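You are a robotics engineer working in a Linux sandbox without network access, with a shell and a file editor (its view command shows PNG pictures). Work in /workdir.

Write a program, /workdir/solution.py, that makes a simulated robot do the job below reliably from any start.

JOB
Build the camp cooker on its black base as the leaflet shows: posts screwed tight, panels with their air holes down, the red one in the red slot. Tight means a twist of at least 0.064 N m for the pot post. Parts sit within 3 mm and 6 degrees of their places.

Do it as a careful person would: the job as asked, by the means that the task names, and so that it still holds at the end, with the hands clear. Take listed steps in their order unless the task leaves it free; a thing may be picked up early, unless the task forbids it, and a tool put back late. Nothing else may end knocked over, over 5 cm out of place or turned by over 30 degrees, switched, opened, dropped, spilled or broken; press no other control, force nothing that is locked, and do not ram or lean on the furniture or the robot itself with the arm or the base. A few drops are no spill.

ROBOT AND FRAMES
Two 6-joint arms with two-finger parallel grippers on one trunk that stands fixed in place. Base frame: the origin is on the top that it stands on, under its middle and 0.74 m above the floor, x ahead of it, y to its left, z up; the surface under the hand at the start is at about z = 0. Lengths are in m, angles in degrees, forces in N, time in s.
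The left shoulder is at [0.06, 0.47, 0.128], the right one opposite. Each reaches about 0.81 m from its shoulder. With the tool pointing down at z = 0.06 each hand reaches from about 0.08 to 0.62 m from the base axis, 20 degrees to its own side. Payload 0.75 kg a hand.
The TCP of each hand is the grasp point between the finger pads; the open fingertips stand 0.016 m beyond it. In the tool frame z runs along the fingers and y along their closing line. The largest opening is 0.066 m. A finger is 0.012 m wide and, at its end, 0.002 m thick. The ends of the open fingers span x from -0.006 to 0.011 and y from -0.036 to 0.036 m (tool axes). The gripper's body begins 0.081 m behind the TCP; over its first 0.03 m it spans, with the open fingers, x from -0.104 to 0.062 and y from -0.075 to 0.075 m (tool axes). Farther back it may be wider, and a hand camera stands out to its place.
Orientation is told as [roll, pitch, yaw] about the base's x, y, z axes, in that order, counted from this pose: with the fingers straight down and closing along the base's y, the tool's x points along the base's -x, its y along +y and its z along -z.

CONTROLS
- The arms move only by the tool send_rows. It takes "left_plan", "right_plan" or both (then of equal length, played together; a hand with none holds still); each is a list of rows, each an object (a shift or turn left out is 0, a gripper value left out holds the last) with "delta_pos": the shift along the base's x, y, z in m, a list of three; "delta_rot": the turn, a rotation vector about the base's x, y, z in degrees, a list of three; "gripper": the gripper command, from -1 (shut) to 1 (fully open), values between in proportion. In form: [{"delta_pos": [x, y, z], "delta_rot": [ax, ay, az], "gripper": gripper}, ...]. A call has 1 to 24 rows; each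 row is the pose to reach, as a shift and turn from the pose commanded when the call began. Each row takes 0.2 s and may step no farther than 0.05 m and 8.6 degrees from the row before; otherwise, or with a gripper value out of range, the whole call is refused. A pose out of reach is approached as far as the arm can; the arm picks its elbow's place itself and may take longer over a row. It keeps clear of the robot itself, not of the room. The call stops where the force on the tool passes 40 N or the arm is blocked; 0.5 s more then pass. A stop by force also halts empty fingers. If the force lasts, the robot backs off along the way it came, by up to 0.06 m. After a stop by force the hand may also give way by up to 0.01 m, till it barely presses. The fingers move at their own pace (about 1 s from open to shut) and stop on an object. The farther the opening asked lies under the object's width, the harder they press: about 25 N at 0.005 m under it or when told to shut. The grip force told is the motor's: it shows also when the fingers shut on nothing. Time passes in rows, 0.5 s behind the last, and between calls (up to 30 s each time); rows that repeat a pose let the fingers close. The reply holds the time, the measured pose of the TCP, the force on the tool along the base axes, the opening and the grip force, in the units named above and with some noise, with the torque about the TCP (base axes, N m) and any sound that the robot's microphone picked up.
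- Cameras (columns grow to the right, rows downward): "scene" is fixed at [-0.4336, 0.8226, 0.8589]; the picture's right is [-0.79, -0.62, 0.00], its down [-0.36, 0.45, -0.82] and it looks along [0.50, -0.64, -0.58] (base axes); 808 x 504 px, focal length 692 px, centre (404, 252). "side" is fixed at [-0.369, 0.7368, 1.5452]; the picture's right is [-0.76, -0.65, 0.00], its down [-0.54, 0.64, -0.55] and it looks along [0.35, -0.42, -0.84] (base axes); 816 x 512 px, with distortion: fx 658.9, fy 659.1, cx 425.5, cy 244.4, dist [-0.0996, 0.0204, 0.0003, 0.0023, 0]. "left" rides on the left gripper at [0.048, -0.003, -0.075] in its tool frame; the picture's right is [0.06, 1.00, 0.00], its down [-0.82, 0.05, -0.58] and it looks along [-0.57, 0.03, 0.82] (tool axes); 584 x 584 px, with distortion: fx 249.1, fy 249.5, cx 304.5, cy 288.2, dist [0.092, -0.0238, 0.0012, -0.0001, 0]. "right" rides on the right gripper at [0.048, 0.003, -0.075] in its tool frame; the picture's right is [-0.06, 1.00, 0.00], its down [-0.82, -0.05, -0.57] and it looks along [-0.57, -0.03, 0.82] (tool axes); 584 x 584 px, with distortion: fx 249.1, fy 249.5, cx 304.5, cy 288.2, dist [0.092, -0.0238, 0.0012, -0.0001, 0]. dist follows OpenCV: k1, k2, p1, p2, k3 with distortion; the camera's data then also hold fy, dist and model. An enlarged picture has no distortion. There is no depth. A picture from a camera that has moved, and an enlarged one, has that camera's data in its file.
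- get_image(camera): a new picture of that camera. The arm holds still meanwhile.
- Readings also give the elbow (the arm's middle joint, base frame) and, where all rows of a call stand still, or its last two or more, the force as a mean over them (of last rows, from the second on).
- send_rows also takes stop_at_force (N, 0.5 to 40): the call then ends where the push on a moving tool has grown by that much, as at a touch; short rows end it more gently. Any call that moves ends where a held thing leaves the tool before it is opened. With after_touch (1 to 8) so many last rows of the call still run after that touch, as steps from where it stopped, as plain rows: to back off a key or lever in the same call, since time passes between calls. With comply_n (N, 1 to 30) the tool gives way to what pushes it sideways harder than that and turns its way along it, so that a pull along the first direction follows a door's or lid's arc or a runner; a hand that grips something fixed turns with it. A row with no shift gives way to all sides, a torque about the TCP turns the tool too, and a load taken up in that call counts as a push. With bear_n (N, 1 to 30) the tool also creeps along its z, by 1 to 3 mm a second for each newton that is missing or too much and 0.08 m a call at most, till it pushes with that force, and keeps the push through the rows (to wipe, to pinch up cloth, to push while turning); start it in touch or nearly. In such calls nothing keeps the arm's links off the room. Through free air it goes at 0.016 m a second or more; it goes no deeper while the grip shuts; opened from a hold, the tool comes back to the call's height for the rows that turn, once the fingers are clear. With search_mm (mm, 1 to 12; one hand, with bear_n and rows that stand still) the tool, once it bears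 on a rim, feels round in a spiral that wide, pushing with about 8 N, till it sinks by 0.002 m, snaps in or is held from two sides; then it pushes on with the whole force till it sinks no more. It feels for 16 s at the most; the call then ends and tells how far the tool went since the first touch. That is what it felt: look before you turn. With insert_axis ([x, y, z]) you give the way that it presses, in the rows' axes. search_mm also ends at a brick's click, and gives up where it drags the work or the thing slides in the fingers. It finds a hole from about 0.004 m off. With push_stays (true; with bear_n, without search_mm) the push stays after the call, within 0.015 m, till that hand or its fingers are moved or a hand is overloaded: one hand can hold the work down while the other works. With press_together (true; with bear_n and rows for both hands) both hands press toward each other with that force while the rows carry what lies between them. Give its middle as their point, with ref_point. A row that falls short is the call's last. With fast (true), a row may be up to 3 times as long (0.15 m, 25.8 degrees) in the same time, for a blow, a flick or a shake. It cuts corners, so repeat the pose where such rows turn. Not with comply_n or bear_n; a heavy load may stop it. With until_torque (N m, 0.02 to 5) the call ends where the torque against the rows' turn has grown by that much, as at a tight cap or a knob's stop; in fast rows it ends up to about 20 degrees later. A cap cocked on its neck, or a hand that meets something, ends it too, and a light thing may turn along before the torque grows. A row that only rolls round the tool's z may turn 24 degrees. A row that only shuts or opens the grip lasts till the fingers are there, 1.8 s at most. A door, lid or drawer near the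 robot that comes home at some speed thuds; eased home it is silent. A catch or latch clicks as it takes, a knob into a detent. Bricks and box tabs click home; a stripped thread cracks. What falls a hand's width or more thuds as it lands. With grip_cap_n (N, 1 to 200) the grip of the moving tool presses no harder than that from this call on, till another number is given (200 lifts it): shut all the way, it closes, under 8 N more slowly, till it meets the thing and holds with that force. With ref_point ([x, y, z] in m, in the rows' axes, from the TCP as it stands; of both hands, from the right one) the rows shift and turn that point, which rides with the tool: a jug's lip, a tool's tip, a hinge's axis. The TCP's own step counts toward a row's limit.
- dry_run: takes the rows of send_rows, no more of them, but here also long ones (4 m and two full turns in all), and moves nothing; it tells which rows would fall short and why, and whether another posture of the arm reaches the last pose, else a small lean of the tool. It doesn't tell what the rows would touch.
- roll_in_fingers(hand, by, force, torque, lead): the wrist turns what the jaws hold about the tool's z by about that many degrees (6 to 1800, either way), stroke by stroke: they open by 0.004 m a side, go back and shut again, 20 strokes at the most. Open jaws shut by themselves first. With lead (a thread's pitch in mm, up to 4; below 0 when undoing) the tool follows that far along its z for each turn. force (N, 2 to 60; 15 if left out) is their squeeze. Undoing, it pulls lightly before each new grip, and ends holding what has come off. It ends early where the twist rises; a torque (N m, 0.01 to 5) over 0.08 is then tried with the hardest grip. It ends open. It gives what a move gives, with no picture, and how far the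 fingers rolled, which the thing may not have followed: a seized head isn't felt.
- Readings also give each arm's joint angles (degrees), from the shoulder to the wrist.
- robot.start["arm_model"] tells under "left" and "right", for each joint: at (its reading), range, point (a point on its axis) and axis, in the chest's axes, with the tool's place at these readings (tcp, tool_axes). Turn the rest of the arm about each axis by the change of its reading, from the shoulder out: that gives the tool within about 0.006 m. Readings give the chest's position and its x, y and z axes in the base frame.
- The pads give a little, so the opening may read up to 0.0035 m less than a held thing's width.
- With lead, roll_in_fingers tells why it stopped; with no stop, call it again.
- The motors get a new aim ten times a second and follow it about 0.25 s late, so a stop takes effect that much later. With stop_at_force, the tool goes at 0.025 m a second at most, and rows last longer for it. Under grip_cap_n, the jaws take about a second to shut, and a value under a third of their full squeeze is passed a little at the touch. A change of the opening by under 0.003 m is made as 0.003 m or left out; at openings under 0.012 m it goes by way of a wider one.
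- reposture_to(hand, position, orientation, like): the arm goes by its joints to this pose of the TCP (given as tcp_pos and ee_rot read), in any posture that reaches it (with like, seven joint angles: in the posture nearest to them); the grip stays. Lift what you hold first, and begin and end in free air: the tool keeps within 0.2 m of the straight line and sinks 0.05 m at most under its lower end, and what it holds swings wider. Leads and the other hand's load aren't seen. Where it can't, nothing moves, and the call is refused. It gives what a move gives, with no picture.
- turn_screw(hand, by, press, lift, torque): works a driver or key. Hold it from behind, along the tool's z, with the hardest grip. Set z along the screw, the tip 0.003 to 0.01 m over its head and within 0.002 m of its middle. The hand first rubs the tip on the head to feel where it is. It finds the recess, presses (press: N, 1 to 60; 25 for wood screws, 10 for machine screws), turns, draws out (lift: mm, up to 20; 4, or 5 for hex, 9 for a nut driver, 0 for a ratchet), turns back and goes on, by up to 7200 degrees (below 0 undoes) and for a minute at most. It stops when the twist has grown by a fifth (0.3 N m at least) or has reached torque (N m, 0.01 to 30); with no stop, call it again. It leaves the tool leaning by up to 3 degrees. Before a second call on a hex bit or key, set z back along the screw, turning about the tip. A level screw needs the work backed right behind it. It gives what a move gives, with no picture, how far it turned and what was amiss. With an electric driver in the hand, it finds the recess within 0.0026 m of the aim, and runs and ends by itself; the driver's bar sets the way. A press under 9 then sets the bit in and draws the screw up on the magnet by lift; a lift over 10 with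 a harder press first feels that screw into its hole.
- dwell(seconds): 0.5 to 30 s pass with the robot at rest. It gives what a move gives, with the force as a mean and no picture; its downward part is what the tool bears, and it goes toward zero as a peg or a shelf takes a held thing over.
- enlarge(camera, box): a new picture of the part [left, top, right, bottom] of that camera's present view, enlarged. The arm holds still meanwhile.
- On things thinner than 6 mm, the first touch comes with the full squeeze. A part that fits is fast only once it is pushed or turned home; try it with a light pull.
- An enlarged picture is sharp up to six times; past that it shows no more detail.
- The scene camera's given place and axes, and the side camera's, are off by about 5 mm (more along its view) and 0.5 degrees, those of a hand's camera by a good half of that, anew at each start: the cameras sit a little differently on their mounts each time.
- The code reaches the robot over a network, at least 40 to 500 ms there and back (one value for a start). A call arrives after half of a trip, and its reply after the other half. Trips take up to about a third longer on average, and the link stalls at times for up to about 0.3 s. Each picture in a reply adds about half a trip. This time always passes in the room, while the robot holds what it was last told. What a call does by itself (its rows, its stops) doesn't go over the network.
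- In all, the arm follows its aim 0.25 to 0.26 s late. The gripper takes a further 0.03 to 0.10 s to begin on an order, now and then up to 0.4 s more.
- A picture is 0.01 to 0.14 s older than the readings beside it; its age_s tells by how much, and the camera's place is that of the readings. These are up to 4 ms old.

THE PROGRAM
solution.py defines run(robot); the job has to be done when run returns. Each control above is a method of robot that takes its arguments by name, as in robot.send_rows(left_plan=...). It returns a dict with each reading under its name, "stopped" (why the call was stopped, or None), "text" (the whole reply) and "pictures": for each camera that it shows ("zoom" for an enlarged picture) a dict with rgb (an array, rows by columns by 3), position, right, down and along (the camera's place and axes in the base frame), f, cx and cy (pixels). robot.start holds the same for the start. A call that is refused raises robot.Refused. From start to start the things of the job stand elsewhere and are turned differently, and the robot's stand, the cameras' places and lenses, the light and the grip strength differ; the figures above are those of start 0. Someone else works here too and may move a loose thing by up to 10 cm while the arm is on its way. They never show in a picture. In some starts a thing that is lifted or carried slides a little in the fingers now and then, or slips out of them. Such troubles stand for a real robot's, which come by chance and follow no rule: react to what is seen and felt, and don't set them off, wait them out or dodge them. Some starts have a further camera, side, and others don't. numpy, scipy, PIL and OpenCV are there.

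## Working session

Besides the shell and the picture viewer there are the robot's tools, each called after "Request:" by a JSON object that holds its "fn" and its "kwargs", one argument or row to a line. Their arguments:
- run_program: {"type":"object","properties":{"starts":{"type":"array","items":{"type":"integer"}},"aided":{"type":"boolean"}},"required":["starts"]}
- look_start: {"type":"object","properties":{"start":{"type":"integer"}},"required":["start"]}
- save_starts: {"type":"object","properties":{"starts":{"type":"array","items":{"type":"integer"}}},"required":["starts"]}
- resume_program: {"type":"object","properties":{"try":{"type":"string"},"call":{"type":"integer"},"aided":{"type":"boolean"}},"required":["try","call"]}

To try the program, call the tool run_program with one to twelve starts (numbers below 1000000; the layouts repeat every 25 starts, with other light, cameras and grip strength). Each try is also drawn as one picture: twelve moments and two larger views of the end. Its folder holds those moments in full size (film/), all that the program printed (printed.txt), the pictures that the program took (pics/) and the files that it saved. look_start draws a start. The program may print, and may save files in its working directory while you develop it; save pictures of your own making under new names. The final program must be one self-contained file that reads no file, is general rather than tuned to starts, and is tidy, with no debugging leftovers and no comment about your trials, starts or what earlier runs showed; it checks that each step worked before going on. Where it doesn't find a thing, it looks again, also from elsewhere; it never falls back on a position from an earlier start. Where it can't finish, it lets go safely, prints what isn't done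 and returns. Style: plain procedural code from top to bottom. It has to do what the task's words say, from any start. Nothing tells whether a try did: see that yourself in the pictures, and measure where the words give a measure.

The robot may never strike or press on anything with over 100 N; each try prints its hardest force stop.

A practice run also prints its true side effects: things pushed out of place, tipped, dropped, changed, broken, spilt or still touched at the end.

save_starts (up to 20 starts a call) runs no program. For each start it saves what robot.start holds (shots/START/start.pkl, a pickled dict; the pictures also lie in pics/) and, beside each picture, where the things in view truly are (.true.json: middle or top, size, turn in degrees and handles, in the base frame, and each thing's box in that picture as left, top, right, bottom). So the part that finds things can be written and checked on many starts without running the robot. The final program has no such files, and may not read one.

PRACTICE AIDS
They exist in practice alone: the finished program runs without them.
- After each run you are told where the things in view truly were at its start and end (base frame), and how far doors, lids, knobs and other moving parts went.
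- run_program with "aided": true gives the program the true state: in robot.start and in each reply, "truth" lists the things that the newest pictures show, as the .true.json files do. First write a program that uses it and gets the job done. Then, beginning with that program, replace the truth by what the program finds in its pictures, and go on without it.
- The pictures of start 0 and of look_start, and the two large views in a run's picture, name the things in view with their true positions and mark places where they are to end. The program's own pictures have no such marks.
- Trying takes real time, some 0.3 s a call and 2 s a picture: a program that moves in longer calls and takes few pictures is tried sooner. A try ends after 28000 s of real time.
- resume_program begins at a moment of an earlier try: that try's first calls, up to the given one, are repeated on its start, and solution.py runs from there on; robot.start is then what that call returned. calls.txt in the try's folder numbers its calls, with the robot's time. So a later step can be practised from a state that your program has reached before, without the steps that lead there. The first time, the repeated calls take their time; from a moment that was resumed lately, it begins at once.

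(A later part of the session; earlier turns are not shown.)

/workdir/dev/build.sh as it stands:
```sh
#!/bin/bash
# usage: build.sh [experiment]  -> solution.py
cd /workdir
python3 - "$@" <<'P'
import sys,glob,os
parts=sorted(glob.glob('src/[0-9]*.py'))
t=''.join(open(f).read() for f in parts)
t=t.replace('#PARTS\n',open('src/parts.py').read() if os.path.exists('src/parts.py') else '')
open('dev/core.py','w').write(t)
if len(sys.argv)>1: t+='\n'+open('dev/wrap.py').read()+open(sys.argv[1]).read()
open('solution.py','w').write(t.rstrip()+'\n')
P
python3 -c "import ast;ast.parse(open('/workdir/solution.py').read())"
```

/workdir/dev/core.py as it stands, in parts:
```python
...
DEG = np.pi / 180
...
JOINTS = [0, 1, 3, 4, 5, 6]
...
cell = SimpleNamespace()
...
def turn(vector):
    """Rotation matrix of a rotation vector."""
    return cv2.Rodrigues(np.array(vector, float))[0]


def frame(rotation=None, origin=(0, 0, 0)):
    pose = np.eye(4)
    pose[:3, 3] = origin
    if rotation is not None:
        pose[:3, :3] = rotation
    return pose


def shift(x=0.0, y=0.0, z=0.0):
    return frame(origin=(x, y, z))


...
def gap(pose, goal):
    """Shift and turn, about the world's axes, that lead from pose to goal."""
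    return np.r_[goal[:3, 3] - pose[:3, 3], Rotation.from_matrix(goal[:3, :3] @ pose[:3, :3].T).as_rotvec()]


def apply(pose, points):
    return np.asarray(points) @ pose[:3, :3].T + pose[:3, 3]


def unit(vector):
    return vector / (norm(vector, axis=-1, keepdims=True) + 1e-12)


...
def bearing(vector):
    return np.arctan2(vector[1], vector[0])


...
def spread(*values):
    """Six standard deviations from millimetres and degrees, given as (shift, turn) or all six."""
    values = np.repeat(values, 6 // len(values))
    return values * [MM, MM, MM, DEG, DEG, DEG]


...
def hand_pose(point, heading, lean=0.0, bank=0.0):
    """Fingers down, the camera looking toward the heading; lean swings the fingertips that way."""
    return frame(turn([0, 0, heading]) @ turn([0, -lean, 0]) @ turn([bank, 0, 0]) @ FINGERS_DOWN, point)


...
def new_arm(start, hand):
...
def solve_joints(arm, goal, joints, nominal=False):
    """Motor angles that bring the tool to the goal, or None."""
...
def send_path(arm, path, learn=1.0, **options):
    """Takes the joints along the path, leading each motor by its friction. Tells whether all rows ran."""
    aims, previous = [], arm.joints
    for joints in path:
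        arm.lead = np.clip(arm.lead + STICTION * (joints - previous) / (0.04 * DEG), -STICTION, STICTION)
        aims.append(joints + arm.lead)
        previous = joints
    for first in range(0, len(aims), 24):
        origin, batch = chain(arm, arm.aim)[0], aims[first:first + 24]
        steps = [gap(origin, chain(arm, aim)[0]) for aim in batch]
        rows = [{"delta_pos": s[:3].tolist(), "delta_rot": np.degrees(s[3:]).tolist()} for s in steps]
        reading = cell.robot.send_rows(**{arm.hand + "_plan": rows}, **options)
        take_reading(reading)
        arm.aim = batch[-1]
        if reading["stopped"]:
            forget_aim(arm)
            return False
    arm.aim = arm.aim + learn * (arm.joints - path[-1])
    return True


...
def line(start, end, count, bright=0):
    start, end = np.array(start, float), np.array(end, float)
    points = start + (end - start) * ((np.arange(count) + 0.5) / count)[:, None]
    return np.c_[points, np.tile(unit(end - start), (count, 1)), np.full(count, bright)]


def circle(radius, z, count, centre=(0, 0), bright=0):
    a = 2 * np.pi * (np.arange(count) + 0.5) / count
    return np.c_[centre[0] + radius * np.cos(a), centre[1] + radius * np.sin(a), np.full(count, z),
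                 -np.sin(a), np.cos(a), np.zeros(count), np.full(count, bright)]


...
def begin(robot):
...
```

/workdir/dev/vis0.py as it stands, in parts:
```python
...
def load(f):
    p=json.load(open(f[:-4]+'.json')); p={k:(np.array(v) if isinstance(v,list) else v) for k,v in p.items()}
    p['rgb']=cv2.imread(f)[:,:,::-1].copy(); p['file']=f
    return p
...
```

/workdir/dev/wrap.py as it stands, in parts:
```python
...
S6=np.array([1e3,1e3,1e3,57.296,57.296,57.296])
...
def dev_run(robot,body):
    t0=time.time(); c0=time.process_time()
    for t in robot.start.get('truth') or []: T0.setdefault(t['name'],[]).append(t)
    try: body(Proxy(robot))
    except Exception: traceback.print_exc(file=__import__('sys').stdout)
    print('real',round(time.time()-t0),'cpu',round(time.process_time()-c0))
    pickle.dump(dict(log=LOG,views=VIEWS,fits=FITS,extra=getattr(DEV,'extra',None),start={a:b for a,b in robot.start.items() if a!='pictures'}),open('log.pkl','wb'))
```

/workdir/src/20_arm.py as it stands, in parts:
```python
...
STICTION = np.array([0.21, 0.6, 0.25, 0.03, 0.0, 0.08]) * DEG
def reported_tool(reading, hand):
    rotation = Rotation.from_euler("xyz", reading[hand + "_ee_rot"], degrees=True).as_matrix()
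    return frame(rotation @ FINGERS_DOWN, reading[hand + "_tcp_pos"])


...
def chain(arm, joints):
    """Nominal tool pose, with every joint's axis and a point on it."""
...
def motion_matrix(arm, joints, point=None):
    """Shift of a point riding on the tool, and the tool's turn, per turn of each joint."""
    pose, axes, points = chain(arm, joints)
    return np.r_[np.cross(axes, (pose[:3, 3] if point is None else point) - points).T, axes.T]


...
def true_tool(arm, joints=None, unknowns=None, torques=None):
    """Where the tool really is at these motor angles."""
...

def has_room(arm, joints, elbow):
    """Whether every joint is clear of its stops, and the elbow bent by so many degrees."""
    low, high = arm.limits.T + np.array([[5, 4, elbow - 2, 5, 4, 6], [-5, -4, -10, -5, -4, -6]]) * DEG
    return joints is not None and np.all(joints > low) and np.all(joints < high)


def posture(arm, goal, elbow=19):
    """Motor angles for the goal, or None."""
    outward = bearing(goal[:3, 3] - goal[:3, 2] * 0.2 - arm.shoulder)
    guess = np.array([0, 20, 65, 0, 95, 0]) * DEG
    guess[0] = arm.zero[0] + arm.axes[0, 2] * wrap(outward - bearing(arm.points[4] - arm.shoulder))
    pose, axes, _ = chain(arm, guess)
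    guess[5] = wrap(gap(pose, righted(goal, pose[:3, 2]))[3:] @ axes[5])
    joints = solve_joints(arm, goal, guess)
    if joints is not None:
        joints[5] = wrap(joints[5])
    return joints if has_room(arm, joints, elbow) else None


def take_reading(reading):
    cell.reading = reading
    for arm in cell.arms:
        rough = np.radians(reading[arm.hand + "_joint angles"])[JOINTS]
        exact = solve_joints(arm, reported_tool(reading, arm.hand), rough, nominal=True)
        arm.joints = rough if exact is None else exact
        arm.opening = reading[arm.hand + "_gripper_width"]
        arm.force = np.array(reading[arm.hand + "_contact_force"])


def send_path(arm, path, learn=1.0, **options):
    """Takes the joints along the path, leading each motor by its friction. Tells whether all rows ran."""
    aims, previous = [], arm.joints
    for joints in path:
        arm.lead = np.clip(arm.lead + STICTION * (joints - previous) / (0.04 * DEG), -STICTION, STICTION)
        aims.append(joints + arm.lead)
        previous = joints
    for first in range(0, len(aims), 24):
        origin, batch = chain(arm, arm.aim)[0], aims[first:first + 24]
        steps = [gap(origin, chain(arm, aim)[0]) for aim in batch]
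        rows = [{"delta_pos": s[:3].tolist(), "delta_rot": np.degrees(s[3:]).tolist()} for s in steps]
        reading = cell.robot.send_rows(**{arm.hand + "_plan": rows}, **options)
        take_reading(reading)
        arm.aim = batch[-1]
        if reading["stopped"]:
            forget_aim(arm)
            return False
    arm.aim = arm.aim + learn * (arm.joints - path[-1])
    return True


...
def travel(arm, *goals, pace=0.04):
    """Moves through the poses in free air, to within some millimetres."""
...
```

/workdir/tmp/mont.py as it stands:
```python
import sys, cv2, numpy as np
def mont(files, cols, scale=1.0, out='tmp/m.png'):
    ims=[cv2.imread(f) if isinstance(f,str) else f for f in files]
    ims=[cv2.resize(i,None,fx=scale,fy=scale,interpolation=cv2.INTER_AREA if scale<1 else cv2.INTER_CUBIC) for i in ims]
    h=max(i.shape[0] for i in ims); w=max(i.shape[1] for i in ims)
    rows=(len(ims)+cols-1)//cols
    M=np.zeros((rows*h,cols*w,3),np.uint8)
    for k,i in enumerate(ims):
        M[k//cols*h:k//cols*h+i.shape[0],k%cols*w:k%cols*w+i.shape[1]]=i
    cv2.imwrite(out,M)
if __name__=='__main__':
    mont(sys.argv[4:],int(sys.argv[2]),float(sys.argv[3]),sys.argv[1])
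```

```bash
cd /workdir && python3 - <<'P'
s=open('src/20_arm.py').read()
i=s.index('def has_room'); j=s.index('def posture')
s=s[:i]+'''def has_room(arm, joints, elbow):
    """Whether every joint is clear of its stops, and the elbow bent by so many degrees and not swung far out."""
    low, high = arm.limits.T + np.array([[5, 45, elbow - 2, 5, 4, 6], [-5, -4, -10, -5, -4, -6]]) * DEG
    if joints is None or np.any(joints < low) or np.any(joints > high):
        return False
    return abs(chain(arm, joints)[2][2, 1]) < abs(arm.shoulder[1]) + 0.115


'''+s[j:]
i=s.index('def take_reading'); j=s.index('def send_path')
s=s[:i]+'''def take_reading(reading):
    """Notes a reply; the joints are taken from their own readings and the tool's pose together."""
    cell.reading = reading
    for arm in cell.arms:
        rough = np.radians(reading[arm.hand + "_joint angles"])[JOINTS]
        weights = 1 / spread(0.07, 0.04)
        error = gap(chain(arm, rough)[0], reported_tool(reading, arm.hand))
        slopes = np.r_[weights[:, None] * motion_matrix(arm, rough), np.eye(6) / (0.06 * DEG)]
        arm.joints = rough + np.linalg.lstsq(slopes, np.r_[weights * error, np.zeros(6)], rcond=None)[0]
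        arm.opening = reading[arm.hand + "_gripper_width"]
        arm.force = np.array(reading[arm.hand + "_contact_force"])


'''+s[j:]
open('src/20_arm.py','w').write(s)
P
cat > dev/e6.py <<'P'
def settle2(arm, goal, point, wig, stick, gain):
    weights = np.array([1, 1, 0.25, 0.04, 0.04, 0.02]); out=[]
    STICTION[4]=stick*DEG
    for _ in range(4):
        error = gap(true_tool(arm) @ shift(*point), goal @ shift(*point))
        motion = motion_matrix(arm, arm.joints, apply(chain(arm, arm.joints)[0], point))
        step = np.linalg.solve(motion, error)
        free = np.abs(step) > np.array([0.12, 0.2, 0.5, 0, 0, 0]) * DEG
        step[~free] = 0
        step[free] = np.linalg.lstsq(weights[:, None] * motion[:, free], weights * error, rcond=None)[0]
        e=np.eye(6)[5]*DEG
        path=[arm.joints+step*a+e*w*wig for a,w in ((.5,1),(1,2),(1,1),(1,0))]
        send_path(arm, path, np.array([1, 1, 0.6, gain, gain, 0.8]) * free)
        out.append(gap(true_tool(arm) @ shift(*point), goal @ shift(*point))*S6)
    return np.array(out)
def body(robot):
    begin(robot); arm=cell.right; o_=open('o.txt','a'); rng=np.random.default_rng(0)
    p=np.array([0.34,-0.04,0.12]); G=hand_pose(p,bearing(p-arm.shoulder),0); travel(arm,G); Rm=G[:3,:3]
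    R={}
    for k in range(7):
        for var in ((0,0,.5),(1,0,.5),(1,.12,.5),(2,.12,.5),(1,.12,.2)):
            G2=shift(*rng.normal(size=3)*[.003,.003,.003])@G
            travel(arm,shift(z=0.015)@G2); travel(arm,G2,pace=0.006); e0=gap(true_tool(arm),G2)*S6
            o=np.r_[[e0],settle2(arm,G2,(0,0,0.05),*var)]
            R.setdefault(var,[]).append(np.c_[o[:,:3]@Rm,o[:,3:]@Rm])
    for var,o in R.items():
        print(var,file=o_); print(np.sqrt((np.array(o)**2).mean(0)),file=o_)
    o_.close()
def run(robot): dev_run(robot,body)
P
dev/build.sh dev/e6.py; P=runs/009_start0; python3 tmp/mont.py tmp/m.png 5 0.55 $P/v0{13,14,15,16,17,18,19,20,21,22,23,24,25,26,27,28,29,30,53,54}.png
```

```text
(no output)
```

Request:
{"fn": "run_program", "kwargs": {
  "starts": [1]
}}

```text
start 1: the program ran to its end; ended at 325 s after 211 calls; force stops 0; side effects: none; picture: runs/014_start1/film.png
truly, at the start (base frame, m): priming pan middle [0.143, -0.043, 0.008], turned 12.0 degrees; red can stove middle [0.443, -0.225, 0.032], turned -54.0 degrees; copper filler cover middle [0.34, -0.22, 0.018], turned -90.0 degrees; pot ring middle [0.217, -0.352, 0.02], turned -160.0 degrees; blue brew pot middle [0.41, -0.36, 0.044], turned -90.0 degrees; blue brew lid middle [0.254, 0.338, 0.024], turned -74.0 degrees; low windscreen panel middle [0.4, 0.1, 0.032], turned 0.0 degrees; tall windscreen panel middle [0.4, 0.147, 0.052], turned 0.0 degrees; tall windscreen panel middle [0.4, 0.192, 0.052], turned 0.0 degrees; tall windscreen panel middle [0.4, 0.237, 0.052], turned 0.0 degrees; tall windscreen panel middle [0.4, 0.282, 0.052], turned 0.0 degrees; tall windscreen panel middle [0.4, 0.327, 0.052], turned 0.0 degrees; pot post middle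 [0.265, 0.095, 0.051], turned -90.0 degrees; pot post middle [0.265, 0.15, 0.051], turned -90.0 degrees; pot post middle [0.265, 0.205, 0.051], turned -90.0 degrees; cooker base middle [0.335, -0.055, 0.02], turned -90.0 degrees
truly, at the end (base frame, m): priming pan middle [0.143, -0.043, 0.008], turned 12.0 degrees; red can stove middle [0.443, -0.225, 0.032], turned -54.0 degrees; copper filler cover middle [0.34, -0.22, 0.018], turned -90.0 degrees; pot ring middle [0.217, -0.352, 0.02], turned -160.0 degrees; blue brew pot middle [0.41, -0.36, 0.044], turned -90.0 degrees; blue brew lid middle [0.254, 0.338, 0.024], turned -74.0 degrees; low windscreen panel middle [0.4, 0.1, 0.032], turned 0.0 degrees; tall windscreen panel middle [0.4, 0.147, 0.052], turned 0.0 degrees; tall windscreen panel middle [0.4, 0.192, 0.052], turned 0.0 degrees; tall windscreen panel middle [0.4, 0.237, 0.052], turned 0.0 degrees; tall windscreen panel middle [0.4, 0.282, 0.052], turned 0.0 degrees; tall windscreen panel middle [0.4, 0.327, 0.052], turned 0.0 degrees; pot post middle [0.265, 0.095, 0.051], turned -90.0 degrees; pot post middle [0.265, 0.15, 0.051], turned -90.0 degrees; pot post middle [0.265, 0.205, 0.051], turned -90.0 degrees; cooker base middle [0.335, -0.055, 0.02], turned -90.0 degrees
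real 237 cpu 1
```

```bash
cd /workdir && cat $(ls -d runs/* | tail -1)/o.txt | tr -s ' ' 
```

```text
(0, 0, 0.5)
[[1.85 0.36 3.82 0.11 0.5 0.24]
 [0.88 0.79 2.53 0.19 0.24 0.19]
 [1.3 0.7 2.06 0.17 0.27 0.17]
 [1.49 0.51 1.98 0.14 0.31 0.16]
 [0.93 0.57 1.96 0.16 0.3 0.19]]
(1, 0, 0.5)
[[1.22 0.79 2.78 0.16 0.16 0.13]
 [0.84 0.66 1.91 0.23 0.22 0.35]
 [1.18 0.98 2.36 0.15 0.26 0.07]
 [1.27 0.66 1.78 0.14 0.42 0.2 ]
 [1.04 0.7 1.22 0.09 0.28 0.13]]
(1, 0.12, 0.5)
[[1.36 0.86 2.85 0.09 0.37 0.23]
 [1.18 1.02 1.69 0.2 0.28 0.56]
 [1.77 0.64 1.85 0.18 0.38 0.17]
 [2.18 0.77 3.51 0.12 0.45 0.08]
 [2.13 0.58 3.24 0.15 0.48 0.16]]
(2, 0.12, 0.5)
[[1.84 0.8 4.19 0.22 0.59 0.15]
 [1.65 0.94 1.82 0.19 0.26 0.34]
 [1.22 0.72 2.57 0.14 0.23 0.15]
 [2.15 0.57 2.42 0.17 0.54 0.18]
 [0.98 1.03 3.09 0.16 0.15 0.21]]
(1, 0.12, 0.2)
[[1.57 0.62 3.67 0.13 0.49 0.26]
 [1.69 0.89 2.03 0.14 0.31 0.46]
 [1.13 1.06 2.24 0.21 0.32 0.19]
 [0.91 0.68 3.11 0.17 0.21 0.2 ]
 [2.07 0.6 2.38 0.25 0.49 0.1 ]]
```

View /workdir/tmp/m.png

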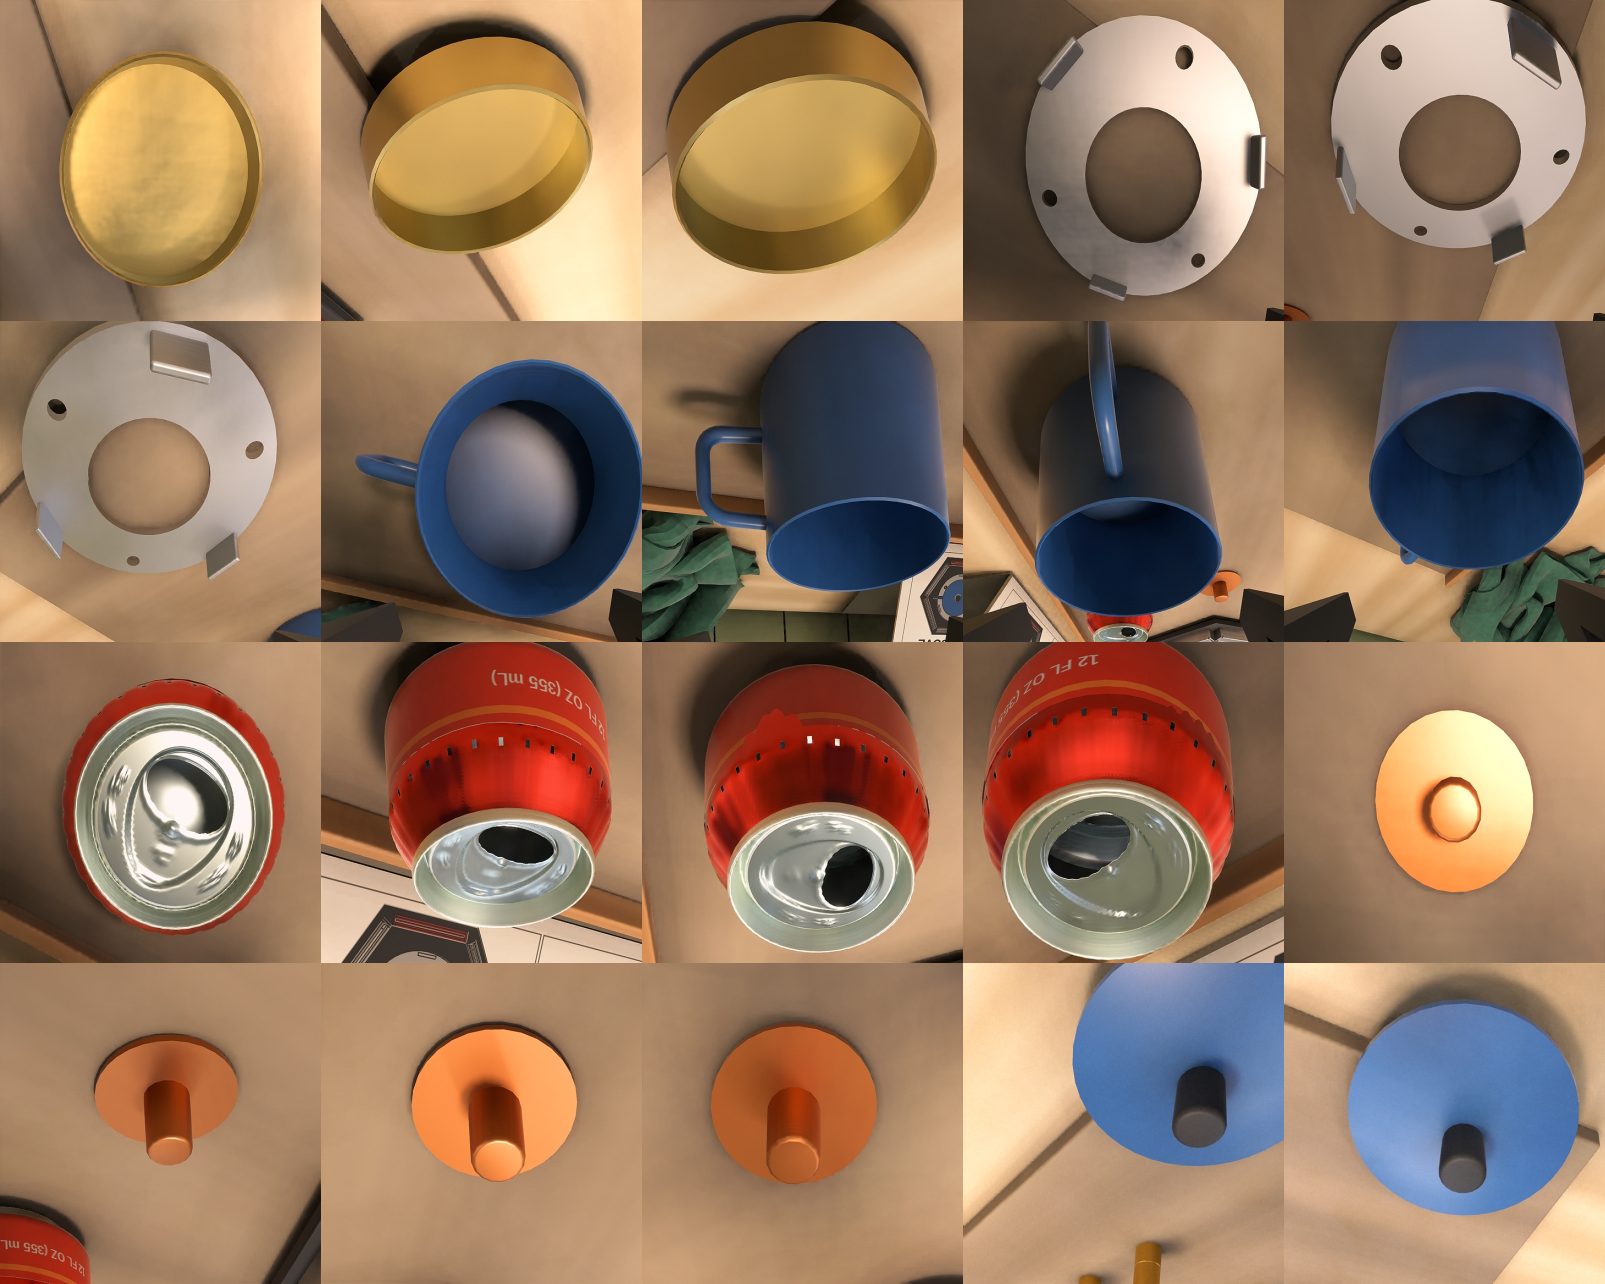

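```bash
cd /workdir && cat > dev/replay.py <<'P'
import pickle,numpy as np,sys
sys.path.insert(0,'/workdir/dev')
from core import *
np.set_printoptions(precision=2,suppress=True,linewidth=200)
def replay(run,hand,start):
    L=pickle.load(open(f'/workdir/runs/{run}/log.pkl','rb'))
    st=pickle.load(open(f'/workdir/shots/{start}/start.pkl','rb'))
    arm=new_arm(st,hand); cell.arms=[arm]; take_reading(st); cmd=chain(arm,arm.joints)[0]; qa=arm.joints; out=[]
    for e in L['log']:
        r=e['r']
        if hand+'_joint angles' not in r: continue
        take_reading(r); A=[]; C=[]
        for row in e['args'].get(hand+'_plan',[]):
            c=frame(turn(np.radians(row.get('delta_rot',[0,0,0])))@cmd[:3,:3],cmd[:3,3]+row.get('delta_pos',[0,0,0]))
            qa=solve_joints(arm,c,qa,nominal=True); A.append(qa); C.append(c)
        if A: cmd=c
        out.append(dict(n=e['n'],aims=np.array(A),cmds=C,aim=qa,q=arm.joints.copy(),t=r['clock'],r=r))
    return arm,out
P
cat > tmp/a.py <<'P'
import sys; sys.path.insert(0,'dev')
from replay import *
arm,O=replay('014_start1','right',1)
m=np.mean([o['aim']-o['q'] for o in O],0)
for a,b in list(zip(O,O[1:]))[30:72]:
    print(b['n'],len(b['aims']),((b['aim']-a['aim'])/DEG)[:5],((b['q']-a['q'])/DEG)[:5],((b['aim']-b['q']-m)/DEG)[:5])
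D=np.array([o['aim']-o['q']-m for o in O])/DEG
print(np.corrcoef(D.T), D.std(0))
P
python3 tmp/a.py | tr -s ' '
```

```text
32 2 [-0.47 -1.21 -3.83 -0.1 3.8 ] [-0.39 -0.17 -2.84 0. 3.54] [-0.33 -0.52 -1.23 -0.18 0.54]
33 5 [-0.05 1.41 2.26 -0.21 -2.51] [ 0. 0.43 0.39 -0.3 -1.66] [-0.38 0.45 0.64 -0.09 -0.3 ]
34 4 [ 0. -0.01 1.01 -0.01 -0.23] [-0.03 -0.04 1.69 -0.2 -0.89] [-0.35 0.49 -0.04 0.1 0.35]
35 4 [-0.03 -0.02 -0.86 0.21 0.19] [-0.01 -0.02 0.01 0.01 0.21] [-0.37 0.48 -0.92 0.31 0.33]
36 4 [-0.01 -0.01 -0.36 0.14 0.09] [ 0. 0.06 -0.5 0.1 0.21] [-0.39 0.41 -0.77 0.35 0.21]
37 4 [ 0. 0.06 0.05 0.07 -0.13] [-0.05 0.01 -0.1 0.1 -0.01] [-0.34 0.45 -0.63 0.32 0.08]
38 2 [-0.05 1.19 -5.21 0.07 3.88] [-0.04 1.08 -5.18 0.39 3.97] [-0.35 0.57 -0.66 0. -0.01]
39 6 [ 0.23 0.13 3.37 -0.36 -2.98] [ 0.03 0.15 2.43 0.01 -2.87] [-0.15 0.54 0.27 -0.36 -0.12]
40 4 [ 0. 0. -0. -0.3 0.28] [-0.01 0.2 0.02 -0.61 0.45] [-0.15 0.34 0.25 -0.05 -0.29]
41 4 [-0. 0.2 0.02 0.22 -0.16] [-0.02 0.02 0.05 0.31 -0.57] [-0.13 0.52 0.22 -0.13 0.12]
42 4 [-0.02 0.02 0.05 0.04 0.1 ] [-0.01 0.37 0.06 -0.1 0.14] [-0.14 0.17 0.21 0.01 0.08]
43 4 [-0. -1.25 0.02 0.08 0.03] [ 0.01 -0.33 0.06 0. 0.08] [-0.16 -0.75 0.17 0.09 0.03]
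44 2 [-0.74 -1.07 -2. 0.02 2.35] [-0.39 -0.63 -1.81 0.09 2.76] [-0.51 -1.19 -0.02 0.03 -0.38]
45 5 [-0.16 -0.33 3.43 0.01 -3.19] [-0.26 -0.46 2.44 -0.08 -3.18] [-0.41 -1.06 0.96 0.12 -0.39]
46 4 [ 0. 0. -0.01 0.29 0.63] [-0.04 -0.12 0.6 0.3 0.11] [-0.37 -0.94 0.35 0.11 0.12]
47 4 [ 0.52 1.24 0.67 -0.26 -0.76] [-0. -0.01 0.9 -0.01 -0.69] [ 0.15 0.31 0.11 -0.13 0.05]
48 4 [ 0.14 0.31 -0.69 -0.09 0.63] [ 0.01 0.04 -0.04 -0.12 0.68] [ 0.28 0.58 -0.54 -0.1 0. ]
49 4 [ 0.13 0.28 -0.64 -0.04 -0.28] [ 0.2 0.43 -0.77 -0.08 -0.21] [ 0.21 0.42 -0.4 -0.07 -0.06]
50 2 [ 0.2 -0.78 -2.72 -0. 2.67] [ 0.08 0.04 -2.34 -0.1 2.33] [ 0.33 -0.4 -0.78 0.03 0.28]
51 5 [ 0.12 0.85 2.75 0.16 -2.88] [ 0.05 -0.02 1.69 0.13 -2.64] [0.4 0.47 0.28 0.07 0.03]
52 4 [ 0. 0. -0.01 0.12 0.78] [0.03 0.05 0.02 0.18 0.75] [0.37 0.42 0.26 0.01 0.05]
53 4 [ 0.03 0.05 0.03 -0.15 -0.4 ] [ 0.04 0.01 0.02 -0. -0.28] [ 0.36 0.45 0.27 -0.14 -0.07]
54 4 [ 0.04 0.01 0.02 -0.14 -0.02] [ 0.08 0.27 0.05 -0.2 0.03] [ 0.31 0.2 0.24 -0.07 -0.12]
55 4 [ 0.08 0.27 0.06 -0.16 -0.14] [ 0.07 0.03 0.06 0.02 -0.42] [ 0.33 0.43 0.24 -0.25 0.15]
56 2 [ 0.34 -2.64 -1.43 0.06 2.6 ] [ 0.29 -1.38 -0.48 -0.1 2.46] [ 0.38 -0.83 -0.71 -0.08 0.28]
57 5 [-0.16 1.07 2.76 0.15 -3.05] [ 0.05 -0.21 1.87 -0.01 -2.84] [0.17 0.45 0.17 0.08 0.08]
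58 4 [-0. 0.48 0.02 -0.08 0.54] [0.04 0.29 0.06 0.01 0.62] [ 0.13 0.64 0.13 -0.01 -0. ]
59 4 [ 0.03 -0. 0.07 -0.11 -0.35] [-0.01 0.2 0.22 -0.2 -0.2 ] [ 0.17 0.44 -0.03 0.08 -0.15]
60 4 [-0. -1.23 0.2 0.07 -0.26] [ 0. 0.04 -0.04 -0. -0.43] [ 0.17 -0.83 0.21 0.16 0.01]
61 4 [ 0. -0.26 -0.05 0.02 0.27] [ 0.01 -0.46 0.21 0.1 -0.04] [ 0.16 -0.63 -0.04 0.08 0.32]
62 2 [-0.3 1.31 -3.01 0.23 2.65] [ 0. 0.01 -2.22 0.1 2.55] [-0.14 0.66 -0.83 0.2 0.41]
63 5 [-0.08 0.28 2.56 0.09 -2.81] [-0.01 0.52 1.01 0.1 -2.06] [-0.21 0.42 0.72 0.19 -0.33]
64 4 [ 0. -0. 0.65 -0.13 -0.05] [ 0.03 0.01 1.2 0.12 -0.54] [-0.24 0.41 0.17 -0.06 0.16]
65 4 [ 0.03 0.01 0.22 -0.16 -0.44] [-0.02 0.04 0. -0.01 -0.28] [-0.19 0.38 0.39 -0.22 -0. ]
66 4 [-0.02 -1.49 -0.05 -0.09 0.12] [-0.02 -0.26 0.21 -0.21 -0.13] [-0.18 -0.85 0.13 -0.1 0.25]
67 4 [-0.02 -0.01 0.23 0.09 -0.16] [-0.04 -0.23 0.57 -0.11 -0.37] [-0.16 -0.63 -0.21 0.1 0.45]
68 2 [-0.39 1.89 -5.24 0.17 4.29] [-0.12 0.83 -4.91 0.02 4.58] [-0.43 0.42 -0.54 0.26 0.17]
69 5 [-0.22 0.2 2.76 0.19 -2.87] [-0.26 0.2 1.68 0.19 -2.5 ] [-0.39 0.42 0.54 0.26 -0.21]
70 4 [-0. -0. -0. 0.08 0.19] [-0.08 0.01 0.44 0.3 -0.12] [-0.31 0.41 0.1 0.04 0.11]
71 4 [-0.08 0. 0.45 0.01 -0.33] [-0.04 0. 0.54 0. -0.49] [-0.35 0.41 0.01 0.05 0.26]
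72 4 [ 0.54 0. -0.38 -0.28 0.03] [ 0.01 0.02 -0.11 -0.09 0.29] [ 0.18 0.4 -0.26 -0.14 0.01]
73 4 [ 0.15 0.02 0.13 -0.1 -0.39] [ 0.01 -0.03 0.03 -0.21 -0.48] [ 0.32 0.45 -0.16 -0.04 0.1 ]
[[ 1. -0.03 0.01 -0.32 0.03 0.32]
 [-0.03 1. -0.24 0.1 0.19 -0.07]
 [ 0.01 -0.24 1. -0.19 -0.67 0.12]
 [-0.32 0.1 -0.19 1. 0.03 -0.26]
 [ 0.03 0.19 -0.67 0.03 1. -0.05]
 [ 0.32 -0.07 0.12 -0.26 -0.05 1. ]] [0.3 0.65 0.48 0.14 0.25 0.29]
```

```bash
cd /workdir && cat > tmp/a.py <<'P'
import sys; sys.path.insert(0,'dev')
from replay import *
import cv2
arm,O=replay('014_start1','right',1)
O=O[2:]
D=np.array([o['aim']-o['q'] for o in O])/DEG; D-=D.mean(0)
Q=np.array([o['q'] for o in O])/DEG; A=np.array([o['aim'] for o in O])/DEG
dQ=np.diff(Q,axis=0); dA=np.diff(A,axis=0); D1=D[1:]; D0=D[:-1]
n=np.array([len(o['aims']) for o in O[1:]])
for name,sel in (('all',n>0),('up',(n==2)),('down',n>4),('nudge',n==4)):
  for j in (4,3):
    y=D1[sel,j]
    M=np.c_[np.ones(len(D1)),D1[:,:3],D0[:,j]+dA[:,j].clip(-.5,.5)][sel]
    c=np.linalg.lstsq(M,y,rcond=None)[0]
    print(name,j,len(y),'std',y.std().round(3),'res',(y-M@c).std().round(3),c)
im=np.full((700,1400,3),255,np.uint8)
for k,(a,b) in enumerate(((2,4),(2,1))):
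  for d,m in zip(D1,n):
    cv2.circle(im,(int(350+700*k+d[a]*250),int(350-d[b]*250)),3,{2:(255,0,0),4:(0,0,0)}.get(m,(0,0,255)),-1)
  cv2.line(im,(700*k,350),(700*k+700,350),(200,200,200));cv2.line(im,(700*k+350,0),(700*k+350,700),(200,200,200))
cv2.imwrite('tmp/m.png',im)
P
python3 tmp/a.py | tr -s ' '
```

```text
all 4 208 std 0.248 res 0.179 [-0. 0.04 0.01 -0.39 -0.07]
all 3 208 std 0.134 res 0.106 [ 0. -0.06 0. -0.04 0.29]
up 4 31 std 0.26 res 0.135 [-0.09 0.15 0.01 -0.38 0.1 ]
up 3 31 std 0.164 res 0.104 [-0.06 -0.01 -0.02 -0.04 0.63]
down 4 29 std 0.303 res 0.087 [ 0.23 0.01 -0.05 -0.84 -0.03]
down 3 29 std 0.159 res 0.093 [-0.04 -0.07 0.04 -0.01 0.4 ]
nudge 4 145 std 0.206 res 0.183 [ 0.01 0.02 0.03 -0.27 -0.04]
nudge 3 145 std 0.121 res 0.099 [ 0.01 -0.06 -0. -0.09 0.22]
```

View /workdir/tmp/m.png

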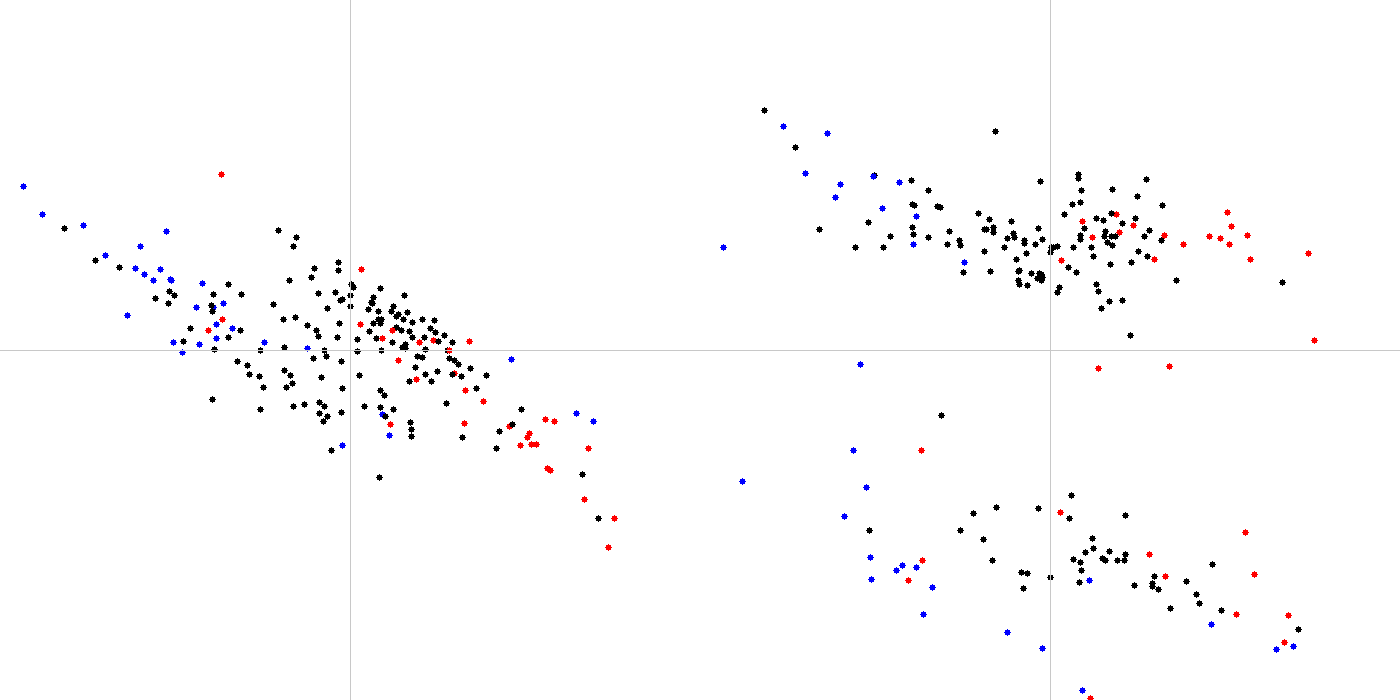

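```bash
cd /workdir && cat > tmp/id.py <<'P'
import sys; sys.path.insert(0,'dev')
from replay import *
import math,time
def prep(run,start,hand='right',sl=slice(None)):
    arm,O=replay(run,hand,start); O=O[sl]
    J=motion_matrix(arm,O[3]['q']); p=chain(arm,O[3]['q'])[0][:3,3]; rad=unit((p-arm.shoulder)*[1,1,0]); tan=np.cross([0,0,1],rad)
    return J,[(o['aims'],o['q'],o['t']-a['t']) for a,o in zip(O,O[1:])],O[0]['aim'],O[0]['q']
DATA=[prep('010_start0',0),prep('011_start0',0),prep('013_start0',0),prep('014_start1',1,sl=slice(0,130))]
def ik(J,calls,a0,w,lam,tp,tr,N,ticks,minit):
    W=np.diag([1,1,1,w,w,w]); Jw=W@J; M=np.eye(6)-Jw.T@inv(Jw@Jw.T+lam**2*np.eye(6))@Jw
    lag=np.zeros(6); prev=a0; out=[]
    for aims,q,dt in calls:
        seq=[]
        for a in aims:
            d=(a-prev)/ticks
            for k in range(ticks):
                lag=lag+d
                for it in range(N):
                    e=J@lag
                    if it>=minit and e[0]**2+e[1]**2+e[2]**2<tp*tp and e[3]**2+e[4]**2+e[5]**2<tr*tr: break
                    lag=M@lag
            prev=a; seq.append(a-lag)
        out.append(seq if seq else [prev-lag])
    return out
def score(P,verbose=False):
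    tot=0; R=[]
    for J,calls,a0,q0 in DATA:
        A=ik(J,calls,a0,*P)
        r=[]
        for j in (1,2,4):
            last=np.array([s[-1][j] for s in A])/DEG; q=np.array([c[1][j] for c in calls])/DEG; qp=np.r_[q0[j]/DEG,q[:-1]]
            d=last-q; c0=(np.percentile(d,92)+np.percentile(d,8))/2
            best=9
            for f in ((.3,.45,.6,.75) if j==1 else (.05,.12,.2,.3,.45)):
                for b in c0+np.array([-.3,-.15,0,.15,.3]):
                    pred=np.clip(qp+0.05*(last-b-qp),last-b-f,last-b+f); best=min(best,np.sqrt(((pred-q)**2).mean()))
            r.append(best)
        R.append(r)
    R=np.array(R)
    if verbose: print(R.round(3).tolist())
    return (R**2).mean()**.5
print('exact',score((1,1e-4,1e-5,1e-5,3,1,0),True))
rng=np.random.default_rng(0); res=[]; t0=time.time()
lu=lambda a,b: float(np.exp(rng.uniform(np.log(a),np.log(b))))
while time.time()-t0<200:
    if len(res)>300 and rng.random()<.7:
        b=sorted(res)[rng.integers(8)][1]; P=tuple(x*math.exp(rng.normal()*.15) for x in b[:4])+b[4:]
    else: P=(lu(.05,1.5),lu(.005,.3),lu(2e-4,4e-3),lu(2e-3,4e-2),int(rng.choice([1,2,3,5,30])),int(rng.choice([1,2,4])),int(rng.choice([0,0,1])))
    res.append((score(P),P))
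print(len(res))
for s,P in sorted(res)[:6]: print(round(s,3),np.array(P[:4]).round(4).tolist(),P[4:])
score(sorted(res)[0][1],True)
P
python3 tmp/id.py
```

```text
[[0.031, 0.098, 0.182], [0.026, 0.047, 0.212], [0.02, 0.046, 0.129], [0.153, 0.298, 0.242]]
exact 0.15315296489549635
13611
0.144 [4.5153, 0.0353, 0.0022, 0.0035] (30, 1, 0)
0.144 [2.3297, 0.0353, 0.0019, 0.0035] (30, 1, 0)
0.144 [2.9304, 0.0346, 0.002, 0.0035] (30, 1, 0)
0.144 [5.0692, 0.0356, 0.002, 0.0034] (30, 1, 0)
0.144 [4.2336, 0.0354, 0.0021, 0.0034] (30, 1, 0)
0.144 [4.1368, 0.0356, 0.0021, 0.0035] (30, 1, 0)
[[0.031, 0.101, 0.179], [0.026, 0.047, 0.212], [0.02, 0.045, 0.129], [0.15, 0.258, 0.222]]
```

```bash
cd /workdir && cat > tmp/a.py <<'P'
import sys; sys.path.insert(0,'dev')
from replay import *
arm,O=replay('014_start1','right',1)
O=O[2:]
D=np.array([o['aim']-o['q'] for o in O])/DEG; D-=D.mean(0)
C=np.array([o['cmds'][-1] for o in O])
co={'x':C[:,0,3]*1e3,'y':C[:,1,3]*1e3,'z':C[:,2,3]*1e3,'zx':C[:,0,2]/DEG,'zy':C[:,1,2]/DEG}
for j in range(6): co['q%d'%j]=np.array([o['aim'][j] for o in O])/DEG
for k,c in co.items():
    P=np.geomspace(0.3,6,3000) if k in 'xyz' else np.geomspace(0.08,2,3000)
    out=[]
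    for j in (2,3,4):
        F=abs(np.exp(2j*np.pi*c[None]/P[:,None])@D[:,j])**2/len(c)/D[:,j].var()
        out.append('%.3f:%.1f'%(P[F.argmax()],F.max()))
    print(k,out)
P
python3 tmp/a.py | tr -s ' '
```

```text
x ['0.367:6.5', '3.341:3.3', '0.368:5.3']
y ['1.056:4.3', '0.425:5.1', '0.329:2.9']
z ['0.423:5.5', '1.150:5.7', '1.970:5.7']
zx ['0.737:6.6', '0.133:3.6', '0.634:2.1']
zy ['1.529:6.3', '1.435:8.5', '1.300:5.4']
q0 ['0.276:10.9', '0.651:5.6', '0.278:4.3']
q1 ['0.119:6.9', '0.099:5.4', '0.243:5.3']
q2 ['0.123:5.5', '0.123:6.2', '0.175:6.7']
q3 ['0.499:2.3', '0.840:11.9', '0.619:1.2']
q4 ['0.085:6.5', '0.105:4.3', '0.241:4.2']
q5 ['0.104:5.6', '0.080:6.5', '0.447:4.8']
```

```bash
cd /workdir && P=runs/009_start0; python3 tmp/mont.py tmp/m.png 4 0.68 $P/v0{41,42,43,52,44,45,46,47,48,49,50,51}.png
```

```text
(no output)
```

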